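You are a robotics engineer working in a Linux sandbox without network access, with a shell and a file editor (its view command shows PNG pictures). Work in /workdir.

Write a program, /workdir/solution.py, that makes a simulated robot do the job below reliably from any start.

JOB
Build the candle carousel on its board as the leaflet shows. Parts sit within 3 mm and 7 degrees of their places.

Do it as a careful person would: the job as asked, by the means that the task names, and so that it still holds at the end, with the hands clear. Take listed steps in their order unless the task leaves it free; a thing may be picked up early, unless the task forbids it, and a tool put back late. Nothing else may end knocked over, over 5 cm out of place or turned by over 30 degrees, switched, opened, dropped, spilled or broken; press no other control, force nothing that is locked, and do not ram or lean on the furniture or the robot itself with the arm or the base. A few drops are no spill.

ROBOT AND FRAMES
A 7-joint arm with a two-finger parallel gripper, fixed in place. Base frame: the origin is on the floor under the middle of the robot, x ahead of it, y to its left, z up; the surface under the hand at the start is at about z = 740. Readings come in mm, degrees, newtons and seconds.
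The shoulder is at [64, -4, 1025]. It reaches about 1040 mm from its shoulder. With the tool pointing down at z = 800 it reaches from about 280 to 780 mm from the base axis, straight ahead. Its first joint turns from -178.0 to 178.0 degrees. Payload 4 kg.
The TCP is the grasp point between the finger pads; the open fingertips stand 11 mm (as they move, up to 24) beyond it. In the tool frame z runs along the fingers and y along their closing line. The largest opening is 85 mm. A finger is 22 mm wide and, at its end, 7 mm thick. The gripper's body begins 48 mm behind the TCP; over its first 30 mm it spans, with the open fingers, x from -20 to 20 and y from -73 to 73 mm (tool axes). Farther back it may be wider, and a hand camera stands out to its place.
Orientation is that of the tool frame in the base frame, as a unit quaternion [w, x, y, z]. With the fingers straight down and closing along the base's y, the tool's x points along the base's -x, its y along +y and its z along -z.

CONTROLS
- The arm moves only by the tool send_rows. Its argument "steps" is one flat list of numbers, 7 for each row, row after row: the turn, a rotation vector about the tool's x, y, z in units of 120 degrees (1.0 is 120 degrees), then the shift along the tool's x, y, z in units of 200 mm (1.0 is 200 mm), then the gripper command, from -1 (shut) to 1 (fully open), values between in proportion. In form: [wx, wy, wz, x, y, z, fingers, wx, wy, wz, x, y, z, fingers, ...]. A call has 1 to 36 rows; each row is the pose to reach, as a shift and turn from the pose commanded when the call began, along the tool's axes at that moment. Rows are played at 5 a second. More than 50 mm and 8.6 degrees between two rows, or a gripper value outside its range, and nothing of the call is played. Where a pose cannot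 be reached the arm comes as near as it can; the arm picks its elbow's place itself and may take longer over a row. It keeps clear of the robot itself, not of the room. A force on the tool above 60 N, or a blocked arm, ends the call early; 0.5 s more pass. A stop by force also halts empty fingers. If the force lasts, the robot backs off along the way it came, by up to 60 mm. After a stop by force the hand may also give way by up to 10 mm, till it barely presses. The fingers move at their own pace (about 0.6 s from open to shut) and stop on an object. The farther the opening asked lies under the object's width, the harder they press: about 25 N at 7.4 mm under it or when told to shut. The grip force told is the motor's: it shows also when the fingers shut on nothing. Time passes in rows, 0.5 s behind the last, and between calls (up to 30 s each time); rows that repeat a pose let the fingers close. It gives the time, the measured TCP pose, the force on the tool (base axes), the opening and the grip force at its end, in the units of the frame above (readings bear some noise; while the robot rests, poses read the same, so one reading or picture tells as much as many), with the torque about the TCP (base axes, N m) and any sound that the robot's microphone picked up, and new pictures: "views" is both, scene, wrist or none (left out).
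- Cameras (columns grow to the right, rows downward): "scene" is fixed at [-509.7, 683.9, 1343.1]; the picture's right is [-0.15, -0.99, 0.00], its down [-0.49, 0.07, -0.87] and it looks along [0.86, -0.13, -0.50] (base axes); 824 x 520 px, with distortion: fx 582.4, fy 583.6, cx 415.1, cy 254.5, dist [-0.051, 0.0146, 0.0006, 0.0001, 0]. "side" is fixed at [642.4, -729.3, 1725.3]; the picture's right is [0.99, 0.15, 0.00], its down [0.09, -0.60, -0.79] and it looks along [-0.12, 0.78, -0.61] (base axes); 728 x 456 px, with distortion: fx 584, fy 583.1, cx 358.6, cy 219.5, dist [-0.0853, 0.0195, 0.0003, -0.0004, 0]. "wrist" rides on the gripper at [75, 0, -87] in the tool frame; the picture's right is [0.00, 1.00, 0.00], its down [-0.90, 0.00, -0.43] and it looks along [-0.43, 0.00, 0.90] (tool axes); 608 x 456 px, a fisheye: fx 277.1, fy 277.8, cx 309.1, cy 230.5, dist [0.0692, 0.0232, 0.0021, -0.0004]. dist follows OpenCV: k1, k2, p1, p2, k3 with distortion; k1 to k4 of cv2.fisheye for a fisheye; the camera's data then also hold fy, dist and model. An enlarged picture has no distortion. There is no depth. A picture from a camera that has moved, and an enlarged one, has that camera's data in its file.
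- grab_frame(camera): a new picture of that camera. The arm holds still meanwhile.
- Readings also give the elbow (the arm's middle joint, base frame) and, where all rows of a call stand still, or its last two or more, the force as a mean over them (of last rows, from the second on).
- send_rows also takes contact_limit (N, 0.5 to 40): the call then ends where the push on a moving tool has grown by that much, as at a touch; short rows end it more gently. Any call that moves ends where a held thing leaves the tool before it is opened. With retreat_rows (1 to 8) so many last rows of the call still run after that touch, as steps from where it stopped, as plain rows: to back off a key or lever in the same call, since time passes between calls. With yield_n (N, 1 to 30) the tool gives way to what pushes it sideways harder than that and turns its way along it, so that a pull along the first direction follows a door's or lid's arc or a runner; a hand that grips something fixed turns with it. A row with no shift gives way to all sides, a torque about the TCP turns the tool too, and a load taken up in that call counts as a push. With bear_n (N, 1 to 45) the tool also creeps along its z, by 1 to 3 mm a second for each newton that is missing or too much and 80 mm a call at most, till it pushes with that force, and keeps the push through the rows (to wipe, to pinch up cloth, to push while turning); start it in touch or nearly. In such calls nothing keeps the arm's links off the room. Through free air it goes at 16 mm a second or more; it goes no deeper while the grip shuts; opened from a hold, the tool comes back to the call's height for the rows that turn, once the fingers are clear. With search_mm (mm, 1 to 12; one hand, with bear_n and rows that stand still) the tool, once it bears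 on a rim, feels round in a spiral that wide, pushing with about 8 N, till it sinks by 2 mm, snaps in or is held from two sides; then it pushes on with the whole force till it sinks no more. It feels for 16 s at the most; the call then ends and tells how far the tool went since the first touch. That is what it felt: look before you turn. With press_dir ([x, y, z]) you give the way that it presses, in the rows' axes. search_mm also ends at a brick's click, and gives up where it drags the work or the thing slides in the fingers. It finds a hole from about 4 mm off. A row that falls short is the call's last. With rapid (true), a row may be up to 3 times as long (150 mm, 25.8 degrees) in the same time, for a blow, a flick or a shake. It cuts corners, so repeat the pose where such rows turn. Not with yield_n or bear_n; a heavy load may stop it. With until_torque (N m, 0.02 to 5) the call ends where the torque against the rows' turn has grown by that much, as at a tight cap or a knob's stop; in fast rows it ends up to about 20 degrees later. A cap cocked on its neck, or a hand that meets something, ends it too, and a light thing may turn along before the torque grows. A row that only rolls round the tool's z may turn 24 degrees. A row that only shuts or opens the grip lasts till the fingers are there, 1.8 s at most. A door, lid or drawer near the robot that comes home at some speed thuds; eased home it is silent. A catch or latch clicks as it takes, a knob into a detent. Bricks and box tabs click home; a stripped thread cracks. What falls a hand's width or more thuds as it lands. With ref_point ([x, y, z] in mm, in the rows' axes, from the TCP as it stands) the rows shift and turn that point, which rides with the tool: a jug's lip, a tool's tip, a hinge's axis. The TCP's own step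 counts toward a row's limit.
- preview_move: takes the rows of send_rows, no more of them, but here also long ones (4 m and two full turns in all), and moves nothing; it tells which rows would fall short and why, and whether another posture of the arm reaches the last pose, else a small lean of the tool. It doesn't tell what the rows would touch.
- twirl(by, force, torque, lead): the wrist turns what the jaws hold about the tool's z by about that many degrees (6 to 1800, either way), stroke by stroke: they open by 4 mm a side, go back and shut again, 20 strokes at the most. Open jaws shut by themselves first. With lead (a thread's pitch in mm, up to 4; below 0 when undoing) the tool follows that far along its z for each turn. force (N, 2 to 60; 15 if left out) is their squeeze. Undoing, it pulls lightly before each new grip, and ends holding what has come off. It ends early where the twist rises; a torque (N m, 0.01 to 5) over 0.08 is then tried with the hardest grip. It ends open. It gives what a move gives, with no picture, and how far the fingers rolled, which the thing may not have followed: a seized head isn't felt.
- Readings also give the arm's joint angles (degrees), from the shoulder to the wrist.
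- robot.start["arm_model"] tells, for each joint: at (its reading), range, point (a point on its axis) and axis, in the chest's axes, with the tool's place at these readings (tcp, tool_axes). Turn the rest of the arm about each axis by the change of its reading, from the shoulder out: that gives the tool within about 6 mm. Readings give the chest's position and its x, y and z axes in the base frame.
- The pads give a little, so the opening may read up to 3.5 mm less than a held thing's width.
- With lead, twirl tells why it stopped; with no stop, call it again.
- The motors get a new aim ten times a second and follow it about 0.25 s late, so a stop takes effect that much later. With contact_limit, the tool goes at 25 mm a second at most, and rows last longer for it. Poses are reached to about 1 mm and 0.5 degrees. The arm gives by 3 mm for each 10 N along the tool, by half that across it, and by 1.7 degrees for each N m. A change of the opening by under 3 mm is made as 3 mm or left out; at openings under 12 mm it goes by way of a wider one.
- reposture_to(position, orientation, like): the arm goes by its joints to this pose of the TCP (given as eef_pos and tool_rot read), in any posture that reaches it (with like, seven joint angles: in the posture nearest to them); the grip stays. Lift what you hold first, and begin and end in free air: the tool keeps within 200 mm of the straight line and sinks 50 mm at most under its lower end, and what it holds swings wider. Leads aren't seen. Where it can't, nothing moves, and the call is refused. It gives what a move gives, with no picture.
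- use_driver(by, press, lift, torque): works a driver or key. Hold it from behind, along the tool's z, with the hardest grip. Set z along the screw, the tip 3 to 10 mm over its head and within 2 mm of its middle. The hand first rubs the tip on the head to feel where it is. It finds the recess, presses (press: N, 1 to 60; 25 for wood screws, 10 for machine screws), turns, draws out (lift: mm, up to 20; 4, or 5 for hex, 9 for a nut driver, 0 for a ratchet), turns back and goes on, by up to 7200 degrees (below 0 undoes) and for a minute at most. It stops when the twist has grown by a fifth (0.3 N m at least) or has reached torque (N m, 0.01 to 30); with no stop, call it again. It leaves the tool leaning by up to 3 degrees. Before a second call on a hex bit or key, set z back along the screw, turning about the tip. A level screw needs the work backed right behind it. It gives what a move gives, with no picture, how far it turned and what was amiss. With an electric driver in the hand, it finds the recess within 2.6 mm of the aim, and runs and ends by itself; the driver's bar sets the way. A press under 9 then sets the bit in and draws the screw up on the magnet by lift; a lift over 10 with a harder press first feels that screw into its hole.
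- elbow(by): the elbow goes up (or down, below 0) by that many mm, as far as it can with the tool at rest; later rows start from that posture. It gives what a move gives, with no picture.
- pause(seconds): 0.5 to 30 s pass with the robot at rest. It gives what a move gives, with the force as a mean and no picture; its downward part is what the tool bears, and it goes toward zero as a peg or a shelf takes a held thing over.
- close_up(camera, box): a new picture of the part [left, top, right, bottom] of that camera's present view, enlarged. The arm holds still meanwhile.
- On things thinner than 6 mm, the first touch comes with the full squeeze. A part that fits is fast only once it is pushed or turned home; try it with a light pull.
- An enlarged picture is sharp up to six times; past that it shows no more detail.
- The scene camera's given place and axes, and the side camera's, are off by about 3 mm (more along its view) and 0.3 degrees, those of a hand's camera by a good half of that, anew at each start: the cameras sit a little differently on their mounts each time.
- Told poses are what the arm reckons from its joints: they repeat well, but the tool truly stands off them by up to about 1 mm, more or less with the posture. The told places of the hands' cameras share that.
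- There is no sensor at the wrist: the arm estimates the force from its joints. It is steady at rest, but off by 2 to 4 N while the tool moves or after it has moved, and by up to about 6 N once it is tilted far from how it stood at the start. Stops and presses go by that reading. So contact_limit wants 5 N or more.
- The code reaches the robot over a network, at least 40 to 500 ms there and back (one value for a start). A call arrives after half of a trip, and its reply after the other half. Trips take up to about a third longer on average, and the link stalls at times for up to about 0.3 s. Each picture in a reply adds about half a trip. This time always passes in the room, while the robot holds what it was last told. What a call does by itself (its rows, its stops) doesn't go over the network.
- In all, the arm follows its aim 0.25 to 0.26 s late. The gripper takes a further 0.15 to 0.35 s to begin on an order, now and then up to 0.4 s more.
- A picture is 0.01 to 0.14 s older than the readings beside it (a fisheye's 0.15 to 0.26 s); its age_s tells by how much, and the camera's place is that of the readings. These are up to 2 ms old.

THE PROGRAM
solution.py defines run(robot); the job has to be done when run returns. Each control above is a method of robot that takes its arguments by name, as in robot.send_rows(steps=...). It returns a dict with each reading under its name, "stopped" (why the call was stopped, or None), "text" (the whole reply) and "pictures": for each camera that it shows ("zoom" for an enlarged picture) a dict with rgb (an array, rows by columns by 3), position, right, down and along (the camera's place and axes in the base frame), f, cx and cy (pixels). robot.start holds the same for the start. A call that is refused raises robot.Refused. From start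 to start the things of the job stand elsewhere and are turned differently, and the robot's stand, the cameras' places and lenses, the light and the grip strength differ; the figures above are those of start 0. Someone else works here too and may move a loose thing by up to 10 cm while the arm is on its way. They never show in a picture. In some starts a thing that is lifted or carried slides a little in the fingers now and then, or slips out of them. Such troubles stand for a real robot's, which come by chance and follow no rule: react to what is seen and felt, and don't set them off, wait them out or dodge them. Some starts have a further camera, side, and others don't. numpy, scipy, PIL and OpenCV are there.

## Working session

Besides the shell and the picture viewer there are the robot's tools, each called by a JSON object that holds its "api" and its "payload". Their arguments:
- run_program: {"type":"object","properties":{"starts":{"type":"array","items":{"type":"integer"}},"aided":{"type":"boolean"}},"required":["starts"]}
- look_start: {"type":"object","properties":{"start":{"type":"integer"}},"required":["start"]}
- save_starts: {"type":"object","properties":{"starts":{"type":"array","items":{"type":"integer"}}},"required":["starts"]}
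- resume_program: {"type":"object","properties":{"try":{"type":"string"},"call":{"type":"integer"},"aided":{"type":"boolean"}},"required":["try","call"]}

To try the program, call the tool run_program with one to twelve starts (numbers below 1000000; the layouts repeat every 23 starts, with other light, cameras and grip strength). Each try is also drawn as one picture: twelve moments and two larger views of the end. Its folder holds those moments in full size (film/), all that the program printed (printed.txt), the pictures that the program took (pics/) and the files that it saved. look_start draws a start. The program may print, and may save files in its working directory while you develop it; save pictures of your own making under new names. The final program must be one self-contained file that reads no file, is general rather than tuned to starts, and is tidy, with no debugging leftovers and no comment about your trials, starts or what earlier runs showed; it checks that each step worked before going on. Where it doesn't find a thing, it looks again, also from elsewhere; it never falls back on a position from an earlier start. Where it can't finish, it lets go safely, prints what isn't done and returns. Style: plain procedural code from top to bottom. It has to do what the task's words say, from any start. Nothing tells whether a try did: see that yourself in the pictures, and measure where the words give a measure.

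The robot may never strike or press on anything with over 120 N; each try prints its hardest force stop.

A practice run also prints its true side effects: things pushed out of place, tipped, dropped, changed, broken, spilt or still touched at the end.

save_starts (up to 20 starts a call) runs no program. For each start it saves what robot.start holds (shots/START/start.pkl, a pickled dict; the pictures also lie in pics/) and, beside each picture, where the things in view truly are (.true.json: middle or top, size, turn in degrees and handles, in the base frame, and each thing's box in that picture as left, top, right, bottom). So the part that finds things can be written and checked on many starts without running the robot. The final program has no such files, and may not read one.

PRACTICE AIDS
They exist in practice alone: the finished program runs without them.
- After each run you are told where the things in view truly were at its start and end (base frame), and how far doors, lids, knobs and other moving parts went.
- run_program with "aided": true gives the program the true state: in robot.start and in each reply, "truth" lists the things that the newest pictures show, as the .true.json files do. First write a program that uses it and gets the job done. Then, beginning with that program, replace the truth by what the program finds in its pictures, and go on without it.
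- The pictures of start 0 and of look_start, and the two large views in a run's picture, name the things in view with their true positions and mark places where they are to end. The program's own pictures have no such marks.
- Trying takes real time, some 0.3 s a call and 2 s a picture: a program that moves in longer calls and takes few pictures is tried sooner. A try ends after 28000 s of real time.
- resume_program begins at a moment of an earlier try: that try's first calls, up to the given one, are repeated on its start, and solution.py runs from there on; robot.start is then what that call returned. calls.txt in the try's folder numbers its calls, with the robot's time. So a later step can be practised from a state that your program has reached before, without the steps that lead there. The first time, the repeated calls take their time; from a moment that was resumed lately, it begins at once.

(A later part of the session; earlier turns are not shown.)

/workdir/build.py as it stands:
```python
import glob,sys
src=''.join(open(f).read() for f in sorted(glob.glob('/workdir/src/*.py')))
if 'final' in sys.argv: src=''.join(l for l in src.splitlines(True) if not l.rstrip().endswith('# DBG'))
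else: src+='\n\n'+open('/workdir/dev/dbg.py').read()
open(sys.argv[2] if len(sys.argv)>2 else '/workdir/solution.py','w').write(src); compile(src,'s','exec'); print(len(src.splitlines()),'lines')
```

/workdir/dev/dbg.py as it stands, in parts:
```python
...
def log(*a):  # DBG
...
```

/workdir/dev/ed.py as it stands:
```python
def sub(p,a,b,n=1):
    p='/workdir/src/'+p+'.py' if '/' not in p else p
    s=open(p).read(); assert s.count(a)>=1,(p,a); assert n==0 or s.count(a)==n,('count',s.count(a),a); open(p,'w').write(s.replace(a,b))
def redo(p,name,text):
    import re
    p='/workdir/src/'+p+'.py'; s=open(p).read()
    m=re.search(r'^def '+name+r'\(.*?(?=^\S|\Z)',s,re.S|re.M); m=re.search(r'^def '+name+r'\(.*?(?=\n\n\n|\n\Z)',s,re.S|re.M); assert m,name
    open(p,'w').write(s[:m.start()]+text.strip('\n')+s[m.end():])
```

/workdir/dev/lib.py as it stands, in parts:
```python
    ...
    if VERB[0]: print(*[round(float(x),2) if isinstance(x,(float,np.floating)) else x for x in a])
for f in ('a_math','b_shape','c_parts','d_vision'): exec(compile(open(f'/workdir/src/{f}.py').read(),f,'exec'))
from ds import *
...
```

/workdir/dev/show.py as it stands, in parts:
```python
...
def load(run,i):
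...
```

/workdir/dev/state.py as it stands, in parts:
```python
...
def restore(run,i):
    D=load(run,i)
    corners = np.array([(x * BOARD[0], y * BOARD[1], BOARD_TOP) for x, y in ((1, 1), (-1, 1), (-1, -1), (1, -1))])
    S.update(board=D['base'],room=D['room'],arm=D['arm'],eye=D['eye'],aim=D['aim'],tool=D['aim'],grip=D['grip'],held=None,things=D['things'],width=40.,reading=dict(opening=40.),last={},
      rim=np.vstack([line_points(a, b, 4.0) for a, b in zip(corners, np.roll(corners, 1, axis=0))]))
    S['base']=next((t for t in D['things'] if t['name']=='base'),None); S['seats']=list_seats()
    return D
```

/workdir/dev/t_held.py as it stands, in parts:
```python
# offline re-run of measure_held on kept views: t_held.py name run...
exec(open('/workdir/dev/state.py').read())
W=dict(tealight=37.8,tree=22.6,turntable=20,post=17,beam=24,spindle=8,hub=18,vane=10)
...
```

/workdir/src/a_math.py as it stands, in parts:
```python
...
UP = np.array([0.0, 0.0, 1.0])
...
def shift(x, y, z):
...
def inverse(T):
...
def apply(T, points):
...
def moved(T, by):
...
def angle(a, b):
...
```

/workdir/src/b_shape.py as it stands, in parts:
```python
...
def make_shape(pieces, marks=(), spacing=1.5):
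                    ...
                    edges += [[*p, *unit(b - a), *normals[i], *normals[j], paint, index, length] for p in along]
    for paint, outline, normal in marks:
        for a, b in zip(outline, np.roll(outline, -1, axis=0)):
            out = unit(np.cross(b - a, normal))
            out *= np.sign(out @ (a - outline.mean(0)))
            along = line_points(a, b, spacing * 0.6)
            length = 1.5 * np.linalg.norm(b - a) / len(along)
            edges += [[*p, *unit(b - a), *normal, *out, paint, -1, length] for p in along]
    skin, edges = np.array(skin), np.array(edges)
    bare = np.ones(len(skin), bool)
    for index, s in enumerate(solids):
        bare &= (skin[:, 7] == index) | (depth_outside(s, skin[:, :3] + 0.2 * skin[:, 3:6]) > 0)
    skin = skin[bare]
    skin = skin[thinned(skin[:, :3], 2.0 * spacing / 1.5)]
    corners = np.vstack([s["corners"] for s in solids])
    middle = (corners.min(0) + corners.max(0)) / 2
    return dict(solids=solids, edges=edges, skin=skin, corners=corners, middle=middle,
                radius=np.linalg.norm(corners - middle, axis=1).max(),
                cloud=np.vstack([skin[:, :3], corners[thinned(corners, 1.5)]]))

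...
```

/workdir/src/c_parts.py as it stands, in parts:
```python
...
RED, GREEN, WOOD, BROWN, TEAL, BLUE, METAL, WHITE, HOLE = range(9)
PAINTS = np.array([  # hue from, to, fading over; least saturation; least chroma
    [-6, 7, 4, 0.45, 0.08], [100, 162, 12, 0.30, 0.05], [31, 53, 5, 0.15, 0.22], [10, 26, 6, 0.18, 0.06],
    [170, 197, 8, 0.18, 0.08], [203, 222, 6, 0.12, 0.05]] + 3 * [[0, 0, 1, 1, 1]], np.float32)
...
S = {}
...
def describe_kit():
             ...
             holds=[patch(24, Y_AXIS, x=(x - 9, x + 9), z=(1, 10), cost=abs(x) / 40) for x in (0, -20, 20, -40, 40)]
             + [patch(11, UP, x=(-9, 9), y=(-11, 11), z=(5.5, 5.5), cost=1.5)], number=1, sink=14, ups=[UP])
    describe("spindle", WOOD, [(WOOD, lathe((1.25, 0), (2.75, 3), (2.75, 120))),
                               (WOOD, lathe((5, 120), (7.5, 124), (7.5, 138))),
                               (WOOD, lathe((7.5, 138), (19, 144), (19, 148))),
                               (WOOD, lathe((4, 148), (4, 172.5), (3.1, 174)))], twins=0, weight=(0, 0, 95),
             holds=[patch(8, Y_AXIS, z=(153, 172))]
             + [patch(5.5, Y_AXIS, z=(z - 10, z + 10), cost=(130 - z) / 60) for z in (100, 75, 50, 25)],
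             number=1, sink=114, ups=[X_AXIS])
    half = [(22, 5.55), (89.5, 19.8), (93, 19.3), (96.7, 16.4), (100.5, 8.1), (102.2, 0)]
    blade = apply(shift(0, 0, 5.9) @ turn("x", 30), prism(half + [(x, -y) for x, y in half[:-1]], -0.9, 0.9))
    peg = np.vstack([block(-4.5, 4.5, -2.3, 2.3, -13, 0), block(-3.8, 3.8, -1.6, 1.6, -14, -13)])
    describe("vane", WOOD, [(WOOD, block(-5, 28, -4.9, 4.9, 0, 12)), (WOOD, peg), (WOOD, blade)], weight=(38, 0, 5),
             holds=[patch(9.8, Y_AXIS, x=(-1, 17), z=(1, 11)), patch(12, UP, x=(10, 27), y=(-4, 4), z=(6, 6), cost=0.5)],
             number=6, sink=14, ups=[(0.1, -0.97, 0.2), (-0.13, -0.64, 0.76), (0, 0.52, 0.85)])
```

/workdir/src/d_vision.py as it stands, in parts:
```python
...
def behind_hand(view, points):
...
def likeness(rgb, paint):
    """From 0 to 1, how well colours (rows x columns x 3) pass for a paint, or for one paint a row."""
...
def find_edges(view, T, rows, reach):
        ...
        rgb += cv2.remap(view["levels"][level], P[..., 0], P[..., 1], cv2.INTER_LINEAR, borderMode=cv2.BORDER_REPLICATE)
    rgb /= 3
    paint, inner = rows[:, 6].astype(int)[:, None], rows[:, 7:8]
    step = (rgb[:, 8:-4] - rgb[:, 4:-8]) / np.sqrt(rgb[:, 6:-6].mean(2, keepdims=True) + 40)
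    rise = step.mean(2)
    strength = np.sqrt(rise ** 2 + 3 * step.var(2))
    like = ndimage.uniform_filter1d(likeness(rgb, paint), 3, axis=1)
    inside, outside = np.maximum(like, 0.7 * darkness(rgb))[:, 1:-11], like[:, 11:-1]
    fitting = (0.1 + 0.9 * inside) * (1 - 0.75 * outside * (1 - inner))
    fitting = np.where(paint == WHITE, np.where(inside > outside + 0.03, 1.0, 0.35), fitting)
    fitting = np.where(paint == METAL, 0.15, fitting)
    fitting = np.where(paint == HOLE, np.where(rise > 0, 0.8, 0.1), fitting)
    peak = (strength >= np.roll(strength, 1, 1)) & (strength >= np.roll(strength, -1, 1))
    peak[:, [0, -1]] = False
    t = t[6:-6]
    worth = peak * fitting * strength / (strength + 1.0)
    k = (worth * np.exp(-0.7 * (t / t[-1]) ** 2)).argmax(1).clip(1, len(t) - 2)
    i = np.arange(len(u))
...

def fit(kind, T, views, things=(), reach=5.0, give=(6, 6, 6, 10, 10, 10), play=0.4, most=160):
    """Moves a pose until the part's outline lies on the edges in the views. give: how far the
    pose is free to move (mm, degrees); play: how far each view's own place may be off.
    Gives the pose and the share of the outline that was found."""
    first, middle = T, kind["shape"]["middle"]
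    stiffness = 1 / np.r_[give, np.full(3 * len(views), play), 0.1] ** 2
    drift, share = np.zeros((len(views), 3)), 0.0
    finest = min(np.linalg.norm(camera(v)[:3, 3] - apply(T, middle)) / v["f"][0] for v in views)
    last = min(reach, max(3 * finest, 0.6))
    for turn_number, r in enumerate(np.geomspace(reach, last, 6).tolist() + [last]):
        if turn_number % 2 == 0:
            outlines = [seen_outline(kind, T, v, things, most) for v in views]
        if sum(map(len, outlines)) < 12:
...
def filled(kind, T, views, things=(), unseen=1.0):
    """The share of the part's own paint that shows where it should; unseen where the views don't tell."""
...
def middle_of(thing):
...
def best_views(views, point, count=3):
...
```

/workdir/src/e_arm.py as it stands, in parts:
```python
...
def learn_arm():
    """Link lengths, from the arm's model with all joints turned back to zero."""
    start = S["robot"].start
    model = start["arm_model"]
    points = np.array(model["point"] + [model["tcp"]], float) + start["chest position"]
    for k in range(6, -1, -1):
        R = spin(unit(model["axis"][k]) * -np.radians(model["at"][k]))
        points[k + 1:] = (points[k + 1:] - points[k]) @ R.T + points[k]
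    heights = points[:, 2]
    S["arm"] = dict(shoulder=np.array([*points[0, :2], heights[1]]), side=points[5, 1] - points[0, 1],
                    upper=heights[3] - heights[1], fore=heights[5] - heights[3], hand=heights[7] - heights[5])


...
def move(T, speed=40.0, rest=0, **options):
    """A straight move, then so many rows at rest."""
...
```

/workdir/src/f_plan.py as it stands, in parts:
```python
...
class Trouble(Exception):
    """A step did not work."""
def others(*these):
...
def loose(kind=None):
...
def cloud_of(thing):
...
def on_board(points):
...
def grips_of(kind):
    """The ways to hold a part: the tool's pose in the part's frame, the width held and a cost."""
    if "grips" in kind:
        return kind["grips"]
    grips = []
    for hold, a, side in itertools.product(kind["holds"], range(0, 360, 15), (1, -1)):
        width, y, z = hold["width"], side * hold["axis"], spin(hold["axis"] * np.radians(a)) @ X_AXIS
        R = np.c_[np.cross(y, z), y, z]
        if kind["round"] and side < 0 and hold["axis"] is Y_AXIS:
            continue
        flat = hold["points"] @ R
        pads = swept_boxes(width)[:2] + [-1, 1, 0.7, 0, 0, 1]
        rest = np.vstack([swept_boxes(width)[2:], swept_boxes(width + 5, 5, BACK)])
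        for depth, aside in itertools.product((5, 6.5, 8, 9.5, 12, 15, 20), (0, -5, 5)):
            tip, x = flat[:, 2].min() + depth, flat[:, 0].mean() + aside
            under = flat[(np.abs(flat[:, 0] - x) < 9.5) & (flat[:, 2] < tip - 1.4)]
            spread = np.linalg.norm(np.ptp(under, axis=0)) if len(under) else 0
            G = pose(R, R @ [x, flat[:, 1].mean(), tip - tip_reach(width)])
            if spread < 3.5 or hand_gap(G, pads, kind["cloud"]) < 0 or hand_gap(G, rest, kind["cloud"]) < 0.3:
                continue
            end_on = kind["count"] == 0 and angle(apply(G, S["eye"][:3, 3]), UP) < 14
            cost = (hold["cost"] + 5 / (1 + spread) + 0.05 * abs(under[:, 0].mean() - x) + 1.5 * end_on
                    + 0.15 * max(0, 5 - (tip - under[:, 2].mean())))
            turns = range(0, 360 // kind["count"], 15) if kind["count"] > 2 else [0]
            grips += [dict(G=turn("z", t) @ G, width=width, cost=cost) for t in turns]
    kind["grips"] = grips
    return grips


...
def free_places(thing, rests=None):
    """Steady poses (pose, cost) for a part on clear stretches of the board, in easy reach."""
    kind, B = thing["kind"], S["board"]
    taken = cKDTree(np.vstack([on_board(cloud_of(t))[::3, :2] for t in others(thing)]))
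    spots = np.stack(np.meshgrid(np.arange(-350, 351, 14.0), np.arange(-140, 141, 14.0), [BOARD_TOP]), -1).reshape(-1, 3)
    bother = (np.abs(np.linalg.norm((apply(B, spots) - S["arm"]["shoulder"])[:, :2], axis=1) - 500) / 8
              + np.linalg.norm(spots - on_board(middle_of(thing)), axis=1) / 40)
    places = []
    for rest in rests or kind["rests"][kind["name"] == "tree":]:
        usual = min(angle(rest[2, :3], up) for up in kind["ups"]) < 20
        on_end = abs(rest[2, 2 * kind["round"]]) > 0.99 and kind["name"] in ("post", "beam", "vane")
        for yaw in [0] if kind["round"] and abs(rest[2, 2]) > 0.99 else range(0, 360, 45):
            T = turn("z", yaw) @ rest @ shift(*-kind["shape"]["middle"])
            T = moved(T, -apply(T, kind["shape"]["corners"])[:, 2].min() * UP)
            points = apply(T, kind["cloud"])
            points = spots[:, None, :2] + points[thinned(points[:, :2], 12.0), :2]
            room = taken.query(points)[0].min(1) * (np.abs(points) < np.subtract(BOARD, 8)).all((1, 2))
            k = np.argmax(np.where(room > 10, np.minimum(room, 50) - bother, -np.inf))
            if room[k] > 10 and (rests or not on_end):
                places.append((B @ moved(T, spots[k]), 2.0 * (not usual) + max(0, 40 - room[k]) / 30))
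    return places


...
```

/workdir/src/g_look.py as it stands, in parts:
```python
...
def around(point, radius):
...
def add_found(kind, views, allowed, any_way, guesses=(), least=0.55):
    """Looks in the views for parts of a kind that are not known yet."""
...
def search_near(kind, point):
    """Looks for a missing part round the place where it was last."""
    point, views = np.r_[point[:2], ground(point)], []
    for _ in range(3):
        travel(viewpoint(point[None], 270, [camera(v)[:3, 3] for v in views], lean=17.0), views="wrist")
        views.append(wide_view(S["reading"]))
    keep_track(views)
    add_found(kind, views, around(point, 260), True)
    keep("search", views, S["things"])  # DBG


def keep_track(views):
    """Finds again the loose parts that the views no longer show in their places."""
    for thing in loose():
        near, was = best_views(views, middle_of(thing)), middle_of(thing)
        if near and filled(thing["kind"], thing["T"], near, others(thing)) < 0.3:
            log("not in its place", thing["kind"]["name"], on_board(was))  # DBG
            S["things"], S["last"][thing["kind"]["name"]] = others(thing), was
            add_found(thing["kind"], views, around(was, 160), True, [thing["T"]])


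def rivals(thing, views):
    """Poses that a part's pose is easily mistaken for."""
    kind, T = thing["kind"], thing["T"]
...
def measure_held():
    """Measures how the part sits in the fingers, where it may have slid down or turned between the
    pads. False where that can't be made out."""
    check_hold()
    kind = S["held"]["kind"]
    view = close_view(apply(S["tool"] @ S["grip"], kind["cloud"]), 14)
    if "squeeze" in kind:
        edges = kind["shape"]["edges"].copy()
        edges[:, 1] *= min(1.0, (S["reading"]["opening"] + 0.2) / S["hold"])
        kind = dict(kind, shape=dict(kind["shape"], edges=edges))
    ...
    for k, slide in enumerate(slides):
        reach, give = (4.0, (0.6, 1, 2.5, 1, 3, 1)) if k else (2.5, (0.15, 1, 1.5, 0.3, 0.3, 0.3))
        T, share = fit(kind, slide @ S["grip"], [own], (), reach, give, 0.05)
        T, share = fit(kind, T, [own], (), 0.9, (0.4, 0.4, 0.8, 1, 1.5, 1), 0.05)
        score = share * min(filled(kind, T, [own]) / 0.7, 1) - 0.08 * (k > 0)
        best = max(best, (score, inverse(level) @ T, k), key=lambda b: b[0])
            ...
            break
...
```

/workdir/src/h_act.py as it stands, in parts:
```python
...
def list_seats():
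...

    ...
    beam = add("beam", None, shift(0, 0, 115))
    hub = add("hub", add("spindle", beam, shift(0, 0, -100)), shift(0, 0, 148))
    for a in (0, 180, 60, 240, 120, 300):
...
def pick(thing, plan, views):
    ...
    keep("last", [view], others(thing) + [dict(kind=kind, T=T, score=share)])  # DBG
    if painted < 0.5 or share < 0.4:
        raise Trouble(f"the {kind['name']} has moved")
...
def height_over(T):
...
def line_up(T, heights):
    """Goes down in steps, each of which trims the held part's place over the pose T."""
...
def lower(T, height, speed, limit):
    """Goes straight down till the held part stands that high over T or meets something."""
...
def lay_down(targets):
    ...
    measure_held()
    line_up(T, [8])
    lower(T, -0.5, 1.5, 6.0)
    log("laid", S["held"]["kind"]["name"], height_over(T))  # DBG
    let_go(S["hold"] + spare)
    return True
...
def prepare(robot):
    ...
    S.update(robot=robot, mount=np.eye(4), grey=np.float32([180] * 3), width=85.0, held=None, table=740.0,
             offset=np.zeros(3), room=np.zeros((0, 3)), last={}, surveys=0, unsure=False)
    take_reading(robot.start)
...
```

View /workdir/v/s.png

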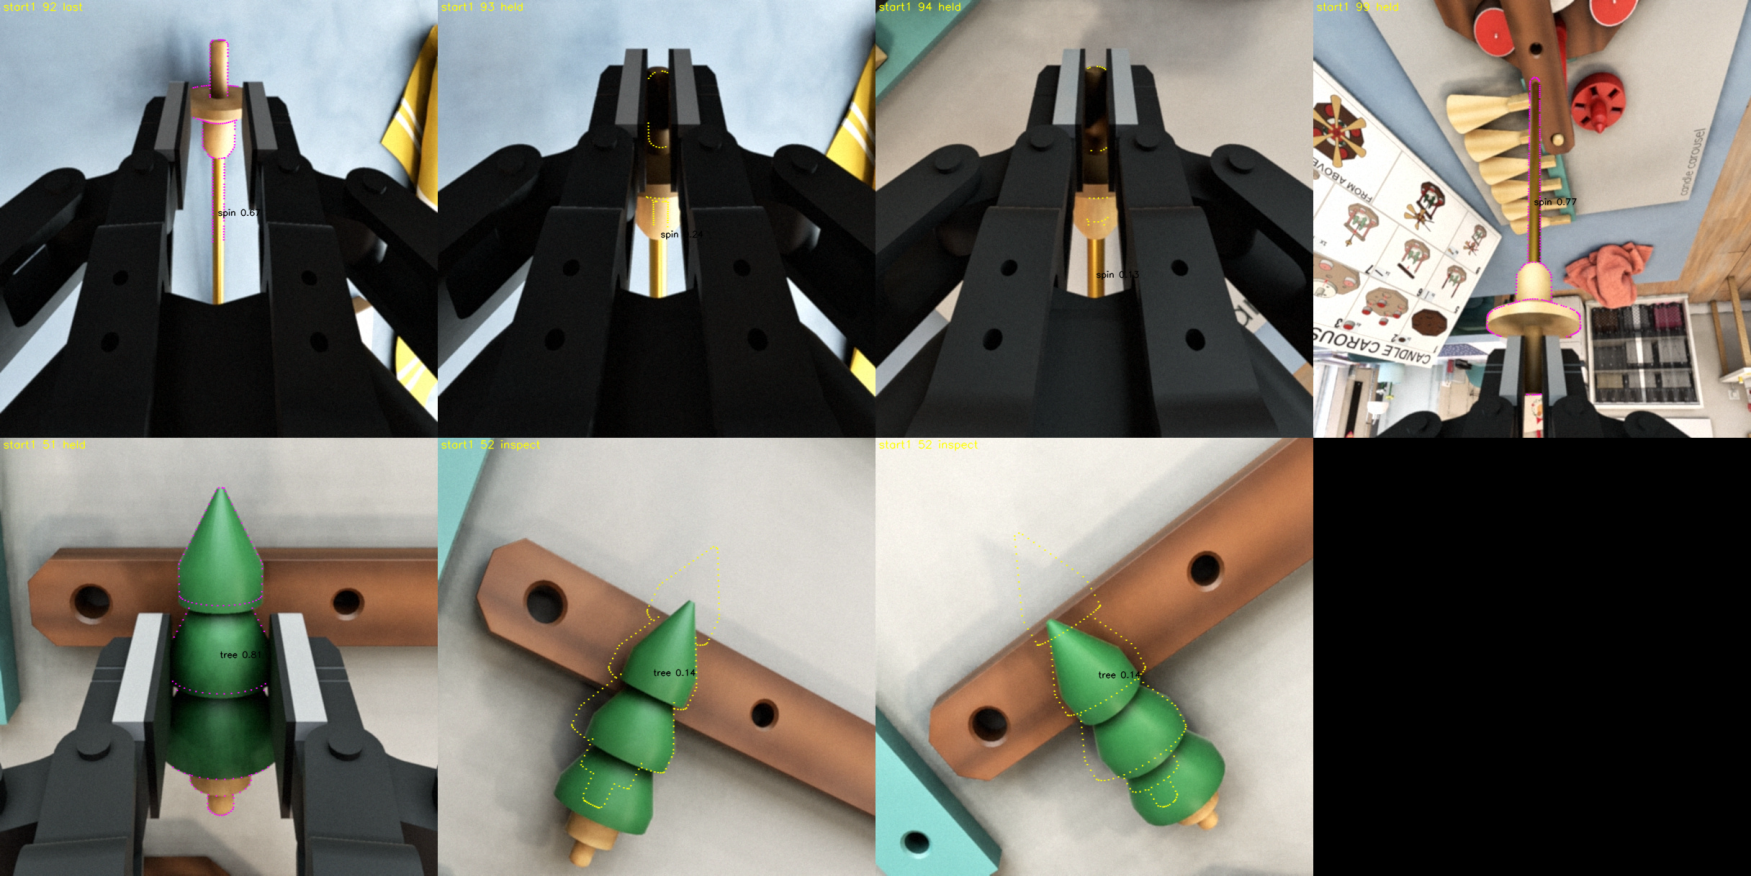

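```bash
cd /workdir && grep -B6 -A8 "not in its place" runs/010_start1/log.txt | grep -v "aim error" | cut -c1-110; grep -c "not in its place" runs/010_start*/log.txt; grep -h "^found\|^eye" runs/010_start1/log.txt | cut -c1-200 | head -14; awk '$2>240 && $2<262' runs/010_start1/calls.txt | tr '\n' ';'
```

```text
travel [297.69 204.74 859.29] [303.19 185.48 848.92] 848.92 [ 20.32  34.75   0.   109.55 -18.64  63.17  50.12]
reading 241.7 [302.19 185.15 849.  ] [0.4, 0.4, -1.7] 47.5 0.1 [18.5, 34.9, -2.2, 109.5, -17.7, 62.9, 49.1] No
inspect tealight [  -9.89 -138.08   -8.6 ] tilt 0.24 score 0.91 0.93 moved 5.36
   kept 20 inspect
not in its place beam [185.51 -75.14 -12.56]
   try beam [463. 145. 757.] 2.0 0.22
   try beam [460. 147. 764.] 0.45 0.16
found beam True []
plan tealight 1.44 (0.56, 0.64, 0.25) spare 10.0 tilts 0.24 0.02 tcp in part [-0.    0.   31.41]
travel [303.19 185.48 848.92] [280.08 238.91 828.53] 828.53 [ 47.03  23.6    0.   126.38  -0.26  30.23  -2.13]
reading 246.2 [278.89 238.45 828.4 ] [-1.1, -0.3, 1.1] 47.5 0.0 [53.2, 23.5, 8.3, 126.9, -7.2, 30.1, 5.2] None
last look tealight painted 0.93 share 0.9 moved 0.24
runs/010_start0/log.txt:0
runs/010_start1/log.txt:1
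runs/010_start2/log.txt:0
runs/010_start5/log.txt:0
eye [ 75.18  -0.04 -87.6   -0.71   0.35]
found hub False [(array([-157.,  -31.,    9.]), np.float64(0.91))]
found post False [(array([236., 115.,  62.]), np.float64(0.89)), (array([171., 115.,  63.]), np.float64(0.87))]
found tealight False [(array([-121., -174.,  -14.]), np.float64(0.92)), (array([-303., -135.,  -11.]), np.float64(0.91)), (array([-288.,  -40.,  -11.]), np.float64(0.89)), (array([  -9., -136.,   -8.]
found tree False [(array([341.,  -1.,  18.]), np.float64(0.97)), (array([310.,  51.,  17.]), np.float64(0.96)), (array([185., 242., -20.]), np.float64(0.89))]
found turntable False [(array([ 273., -147.,    8.]), np.float64(0.83))]
found beam False [(array([186., -75., -13.]), np.float64(0.95))]
found spindle False [(array([259., 253., -18.]), np.float64(0.78))]
found vane False [(array([-124.,   84.,   -0.]), np.float64(0.97)), (array([-308.,   84.,   -1.]), np.float64(0.97)), (array([-262.,   84.,   -1.]), np.float64(0.97)), (array([-354.,   84.,   -2.]), n
found beam True []
found tealight True [(array([-305., -133.,  -10.]), np.float64(0.87)), (array([-523.,  -54.,  -20.]), np.float64(0.57))]
found tealight True [(array([-304., -131.,  -11.]), np.float64(0.9)), (array([-505.,  -55.,    4.]), np.float64(0.61)), (array([-518.,  -71.,    1.]), np.float64(0.56))]
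found tree True [(array([163., -41.,  -2.]), np.float64(0.93))]
found beam True [(array([184., -75., -13.]), np.float64(0.95))]
90 241.7 s send_rows;91 242.3 s close_up;92 246.2 s send_rows;93 246.7 s close_up;94 248.3 s send_rows;95 251.2 s send_rows;96 253.1 s send_rows;97 255.8 s send_rows;98 256.2 s close_up;99 260.0 s send_rows;100 260.4 s close_up;101 261.0 s close_up;
```

```bash
cd /workdir && ls runs/010_start1/pics | grep "^0\(88\|89\|90\)"; python - <<'E'
import cv2,numpy as np,glob
fs=[f for f in sorted(glob.glob('/workdir/runs/010_start1/pics/*wrist.png')) if 86<=int(f.split('/')[-1][:3])<=90]
print(fs); cv2.imwrite('/workdir/v/s.png',np.hstack([cv2.imread(f) for f in fs]))
E
```

```text
088_wrist.json
088_wrist.png
090_zoom.json
090_zoom.png
['/workdir/runs/010_start1/pics/088_wrist.png']
```

View /workdir/v/s.png

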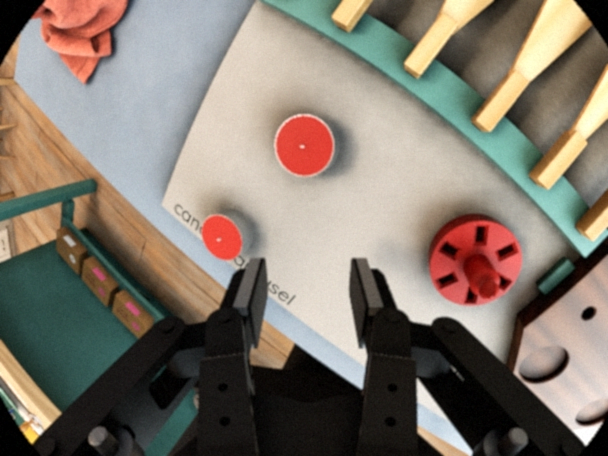

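```bash
cd /workdir && python - <<'E'
import cv2,numpy as np,glob,json
exec(open('dev/state.py').read())
D=load('010_start1',20); fs=[]
for v in D['views']:
    fs+=[f.replace('json','png') for f in sorted(glob.glob('/workdir/runs/010_start1/pics/*wrist.json')) if np.abs(np.array(json.load(open(f))['position'])-v['told'][:3,3]).max()<0.5][:1]
print(fs); cv2.imwrite('/workdir/v/s.png',np.hstack([cv2.imread(f) for f in fs]))
E
```

```text
['/workdir/runs/010_start1/pics/112_wrist.png', '/workdir/runs/010_start1/pics/114_wrist.png']
```

View /workdir/v/s.png

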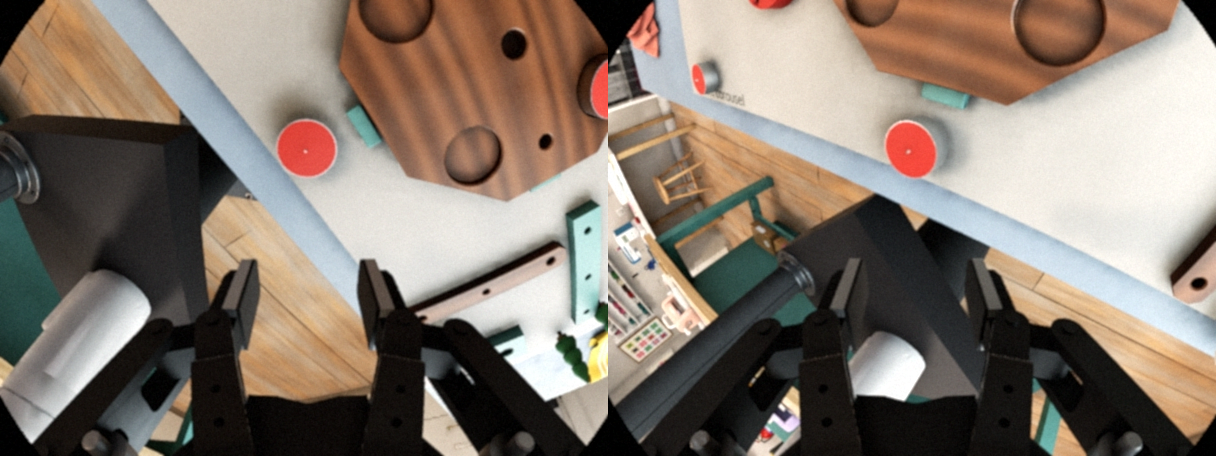

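```bash
cd /workdir && python - <<'E'
exec(open('dev/state.py').read())
D=load('010_start1',20); print(S['grey'])
for f,pts in (('112',[(510,280),(460,303),(530,268),(540,210),(300,60)]),('114',[(590,265),(500,200)]),('088',[(570,330),(590,280),(585,380),(400,200)])):
    im=cv2.GaussianBlur(cv2.imread(f'runs/010_start1/pics/{f}_wrist.png')[:,:,::-1],(0,0),1)
    rgb=np.array([[im[y,x] for x,y in pts]]); print(rgb[0].tolist()); print(cv2.cvtColor(rgb.astype(np.float32)/S['grey'],cv2.COLOR_RGB2HSV)[0].round(2).tolist(), likeness(rgb,BROWN))
E
```

```text
[186.67 180.95 172.38]
[[212, 190, 179], [213, 191, 178], [200, 181, 170], [234, 231, 225], [197, 190, 179]]
[[7.150000095367432, 0.09000000357627869, 1.1399999856948853], [12.680000305175781, 0.10000000149011612, 1.1399999856948853], [9.90999984741211, 0.07999999821186066, 1.0700000524520874], [213.2899932861328, 0.03999999910593033, 1.309999942779541], [41.04999923706055, 0.019999999552965164, 1.059999942779541]] [[0. 0. 0. 0. 0.]]
[[185, 158, 144], [247, 242, 234]]
[[14.5600004196167, 0.1599999964237213, 0.9900000095367432], [215.1999969482422, 0.029999999329447746, 1.3600000143051147]] [[0.68 0.  ]]
[[207, 183, 170], [183, 159, 146], [215, 203, 198], [216, 205, 191]]
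[[12.279999732971191, 0.10999999940395355, 1.1100000143051147], [14.270000457763672, 0.14000000059604645, 0.9800000190734863], [306.3500061035156, 0.029999999329447746, 1.149999976158142], [30.389999389648438, 0.03999999910593033, 1.159999966621399]] [[0.04 0.39 0.   0.  ]]
```

```bash
cd /workdir && python - <<'E'
exec(open('/workdir/dev/ed.py').read())
sub('h_act','shift(0, 0, -100))','shift(0, 0, -98))')
sub('c_parts','sink=114','sink=109')
sub('c_parts','[10, 26, 6, 0.18, 0.06]','[9, 26, 6, 0.13, 0.06]')
sub('d_vision','''    fitting = (0.1 + 0.9 * inside) * (1 - 0.75 * outside * (1 - inner))
''','''    fitting = np.maximum(0.1 + 0.9 * inside, 0.25 * (paint == BROWN)) * (1 - 0.75 * outside * (1 - inner))
''')
# pivot
sub('d_vision','play=0.4, most=160):','play=0.4, most=160, about=None):')
sub('d_vision','''    pose is free to move (mm, degrees); play: how far each view's own place may be off.
    Gives the pose and the share of the outline that was found."""
    first, middle = T, kind["shape"]["middle"]''','''    pose is free to move (mm, and degrees about the part's middle or the given point); play: how far
    each view's own place may be off. Gives the pose and the share of the outline that was found."""
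    first, middle = T, kind["shape"]["middle"] if about is None else apply(inverse(T), about)''')
sub('g_look','''        reach, give = (4.0, (0.6, 1, 2.5, 1, 3, 1)) if k else (2.5, (0.15, 1, 1.5, 0.3, 0.3, 0.3))
        T, share = fit(kind, slide @ S["grip"], [own], (), reach, give, 0.05)
        T, share = fit(kind, T, [own], (), 0.9, (0.4, 0.4, 0.8, 1, 1.5, 1), 0.05)
''','''        swings = 1.5 if kind["shape"]["radius"] > 50 else 0.3
        reach, give = (4.0, (0.6, 1, 2.5, 1, 3, 1)) if k else (3.0, (0.15, 1, 1.5, swings, swings, swings))
        T, share = fit(kind, slide @ S["grip"], [own], (), reach, give, 0.05, about=(level @ pads)[:3, 3])
        T, share = fit(kind, T, [own], (), 1.0, (0.4, 0.4, 0.8, 1, 1.5, 1), 0.05, about=(level @ pads)[:3, 3])
''')
sub('b_shape','''    skin, edges = np.array(skin), np.array(edges)
''','''    skin, edges = np.array(skin), np.array(edges)
    small_rings = (np.abs(edges[:, 5]) < 0.3) & (edges[:, 13] >= 0) & (np.hypot(edges[:, 0], edges[:, 1]) < 4.3)
    edges[small_rings, 14] *= 8 / np.hypot(edges[small_rings, 0], edges[small_rings, 1]).clip(1.3)
''')
redo('g_look','keep_track','''
def keep_track(views):
    """Follows the loose parts that the views show in other places than before."""
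    for thing in loose():
        near, known = best_views(views, middle_of(thing)), S["things"]
        if near and filled(thing["kind"], thing["T"], near, others(thing)) < 0.3:
            S["things"] = others(thing)
            add_found(thing["kind"], views, around(middle_of(thing), 160), True, [thing["T"]], 0.66)
            log("not in its place", thing["kind"]["name"], on_board(middle_of(thing)), len(S["things"]) - len(known))  # DBG
            if len(S["things"]) < len(known):
                S["things"] = known
''')
# visibility cost
sub('f_plan','''            end_on = kind["count"] == 0 and angle(apply(G, S["eye"][:3, 3]), UP) < 14
''','''            end_on = kind["count"] == 0 and angle(apply(G, S["eye"][:3, 3]), UP) < 14
            hidden = behind_hand(dict(told=G @ S["eye"], tool=G, opening=width), sparse).mean()
''')
sub('f_plan','''+ 1.5 * end_on
''','''+ 1.5 * end_on + 5 * max(0, hidden - 0.5)
''')
sub('f_plan','''    grips = []
    for hold, a, side''','''    grips, sparse = [], kind["cloud"][::len(kind["cloud"]) // 60 + 1]
    for hold, a, side''')
sub('f_plan','''    taken = cKDTree(np.vstack([on_board(cloud_of(t))[::3, :2] for t in others(thing)]))''','''    taken = cKDTree(on_board(np.vstack([cloud_of(t)[::3] for t in others(thing)] + S["blocked"][-2:]))[:, :2])''')
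sub('h_act','''    line_up(T, [8])
    lower(T, -0.5, 1.5, 6.0)
    log("laid", S["held"]["kind"]["name"], height_over(T))  # DBG
''','''    line_up(T, [20])
    if not (lower(T, 5, 4, 9.0) and lower(T, -0.5, 1.5, 6.0)) and height_over(T) > 4:
        S["blocked"].append(apply(T, S["held"]["kind"]["cloud"]))
        move(moved(S["aim"], 30 * UP), 8, rest=1)
        raise Trouble(f"something lies where the {S['held']['kind']['name']} was to be laid")
    log("laid", S["held"]["kind"]["name"], height_over(T))  # DBG
''')
sub('h_act','last={}, surveys=0','last={}, blocked=[], surveys=0')
sub('h_act','    if painted < 0.5 or share < 0.4:','    if share < 0.4 or (painted < 0.5 and share < 0.7):')
sub('/workdir/dev/state.py','last={},','last={},blocked=[],')
E
python build.py; python dev/t_held.py spindle 010_start1:97,99,101,103,93 010_start5:72,74,88,90;  python dev/t_held.py post 010_start1; python dev/t_held.py beam 010_start1 010_start5; python dev/t_held.py tree 010_start1:64,62
```

```text
1876 lines
start1 93 was 0.24 held spindle score 0.3 (9,) tip moved [-5.18  1.78 60.96] [ 0.08 21.48 -0.42]
start1 97 was 0.85 held spindle score 0.9 (0,) tip moved [-5.62  1.44  5.26] [-0.37 -1.95  0.42]
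start1 99 was 0.77 held spindle score 0.72 (3,) tip moved [-4.41 -0.54  1.67] [ 0.18 -3.11 -0.13]
start1 101 was 0.81 held spindle score 0.8 (0,) tip moved [-1.97  0.12  2.  ] [-0.03 -1.02  0.05]
start1 103 was 0.79 held spindle score 0.74 (0,) tip moved [-0.84  0.51  0.62] [-0.11 -0.36  0.12]
start5 72 was 0.94 held spindle score 0.91 (0,) tip moved [ 0.39  0.95 -0.39] [-0.15  0.19  0.21]
start5 74 was 0.86 held spindle score 0.84 (0,) tip moved [-0.25 -0.16  0.33] [ 0.06 -0.15 -0.09]
start5 88 was 0.96 held spindle score 0.95 (0,) tip moved [-0.24  0.8   0.34] [-0.12 -0.1   0.1 ]
start5 90 was 0.82 held spindle score 0.79 (0,) tip moved [-0.14  0.19  0.19] [-0.04 -0.1   0.04]
start1 74 was 0.89 held post score 0.86 (0,) tip moved [-0.02  0.38  0.55] [-0.21 -0.02  0.07]
start1 76 was 0.73 held post score 0.68 (0,) tip moved [-0.47  0.42  0.01] [-0.17 -0.23 -0.07]
start1 80 was 0.88 held post score 0.85 (0,) tip moved [-0.33  0.42  0.5 ] [-0.24 -0.17  0.06]
start1 82 was 0.8 held post score 0.75 (0,) tip moved [-0.01  0.05  0.01] [-0.02 -0.04  0.04]
start1 87 was 0.82 held beam score 0.84 (0,) tip moved [ 0.16 -0.19  0.22] [-0.01 -0.52 -0.23]
start1 89 was 0.59 held beam score 0.66 (0,) tip moved [-0.08  0.   -1.14] [-0.02 -0.76  0.01]
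start5 66 was 0.8 held beam score 0.85 (0,) tip moved [-0.16  0.18 -0.16] [ 0.13 -0.76  0.05]
start5 68 was 0.79 held beam score 0.81 (0,) tip moved [-0.32  0.08 -0.67] [ 0.   -0.62 -0.01]
start1 62 was 0.86 held tree score 0.85 (0,) tip moved [-0.06 -0.4   0.03] [ 0.64 -0.07  0.  ]
start1 64 was 0.89 held tree score 0.89 (0,) tip moved [0.18 0.37 3.87] [-0.69  0.1   0.  ]
```

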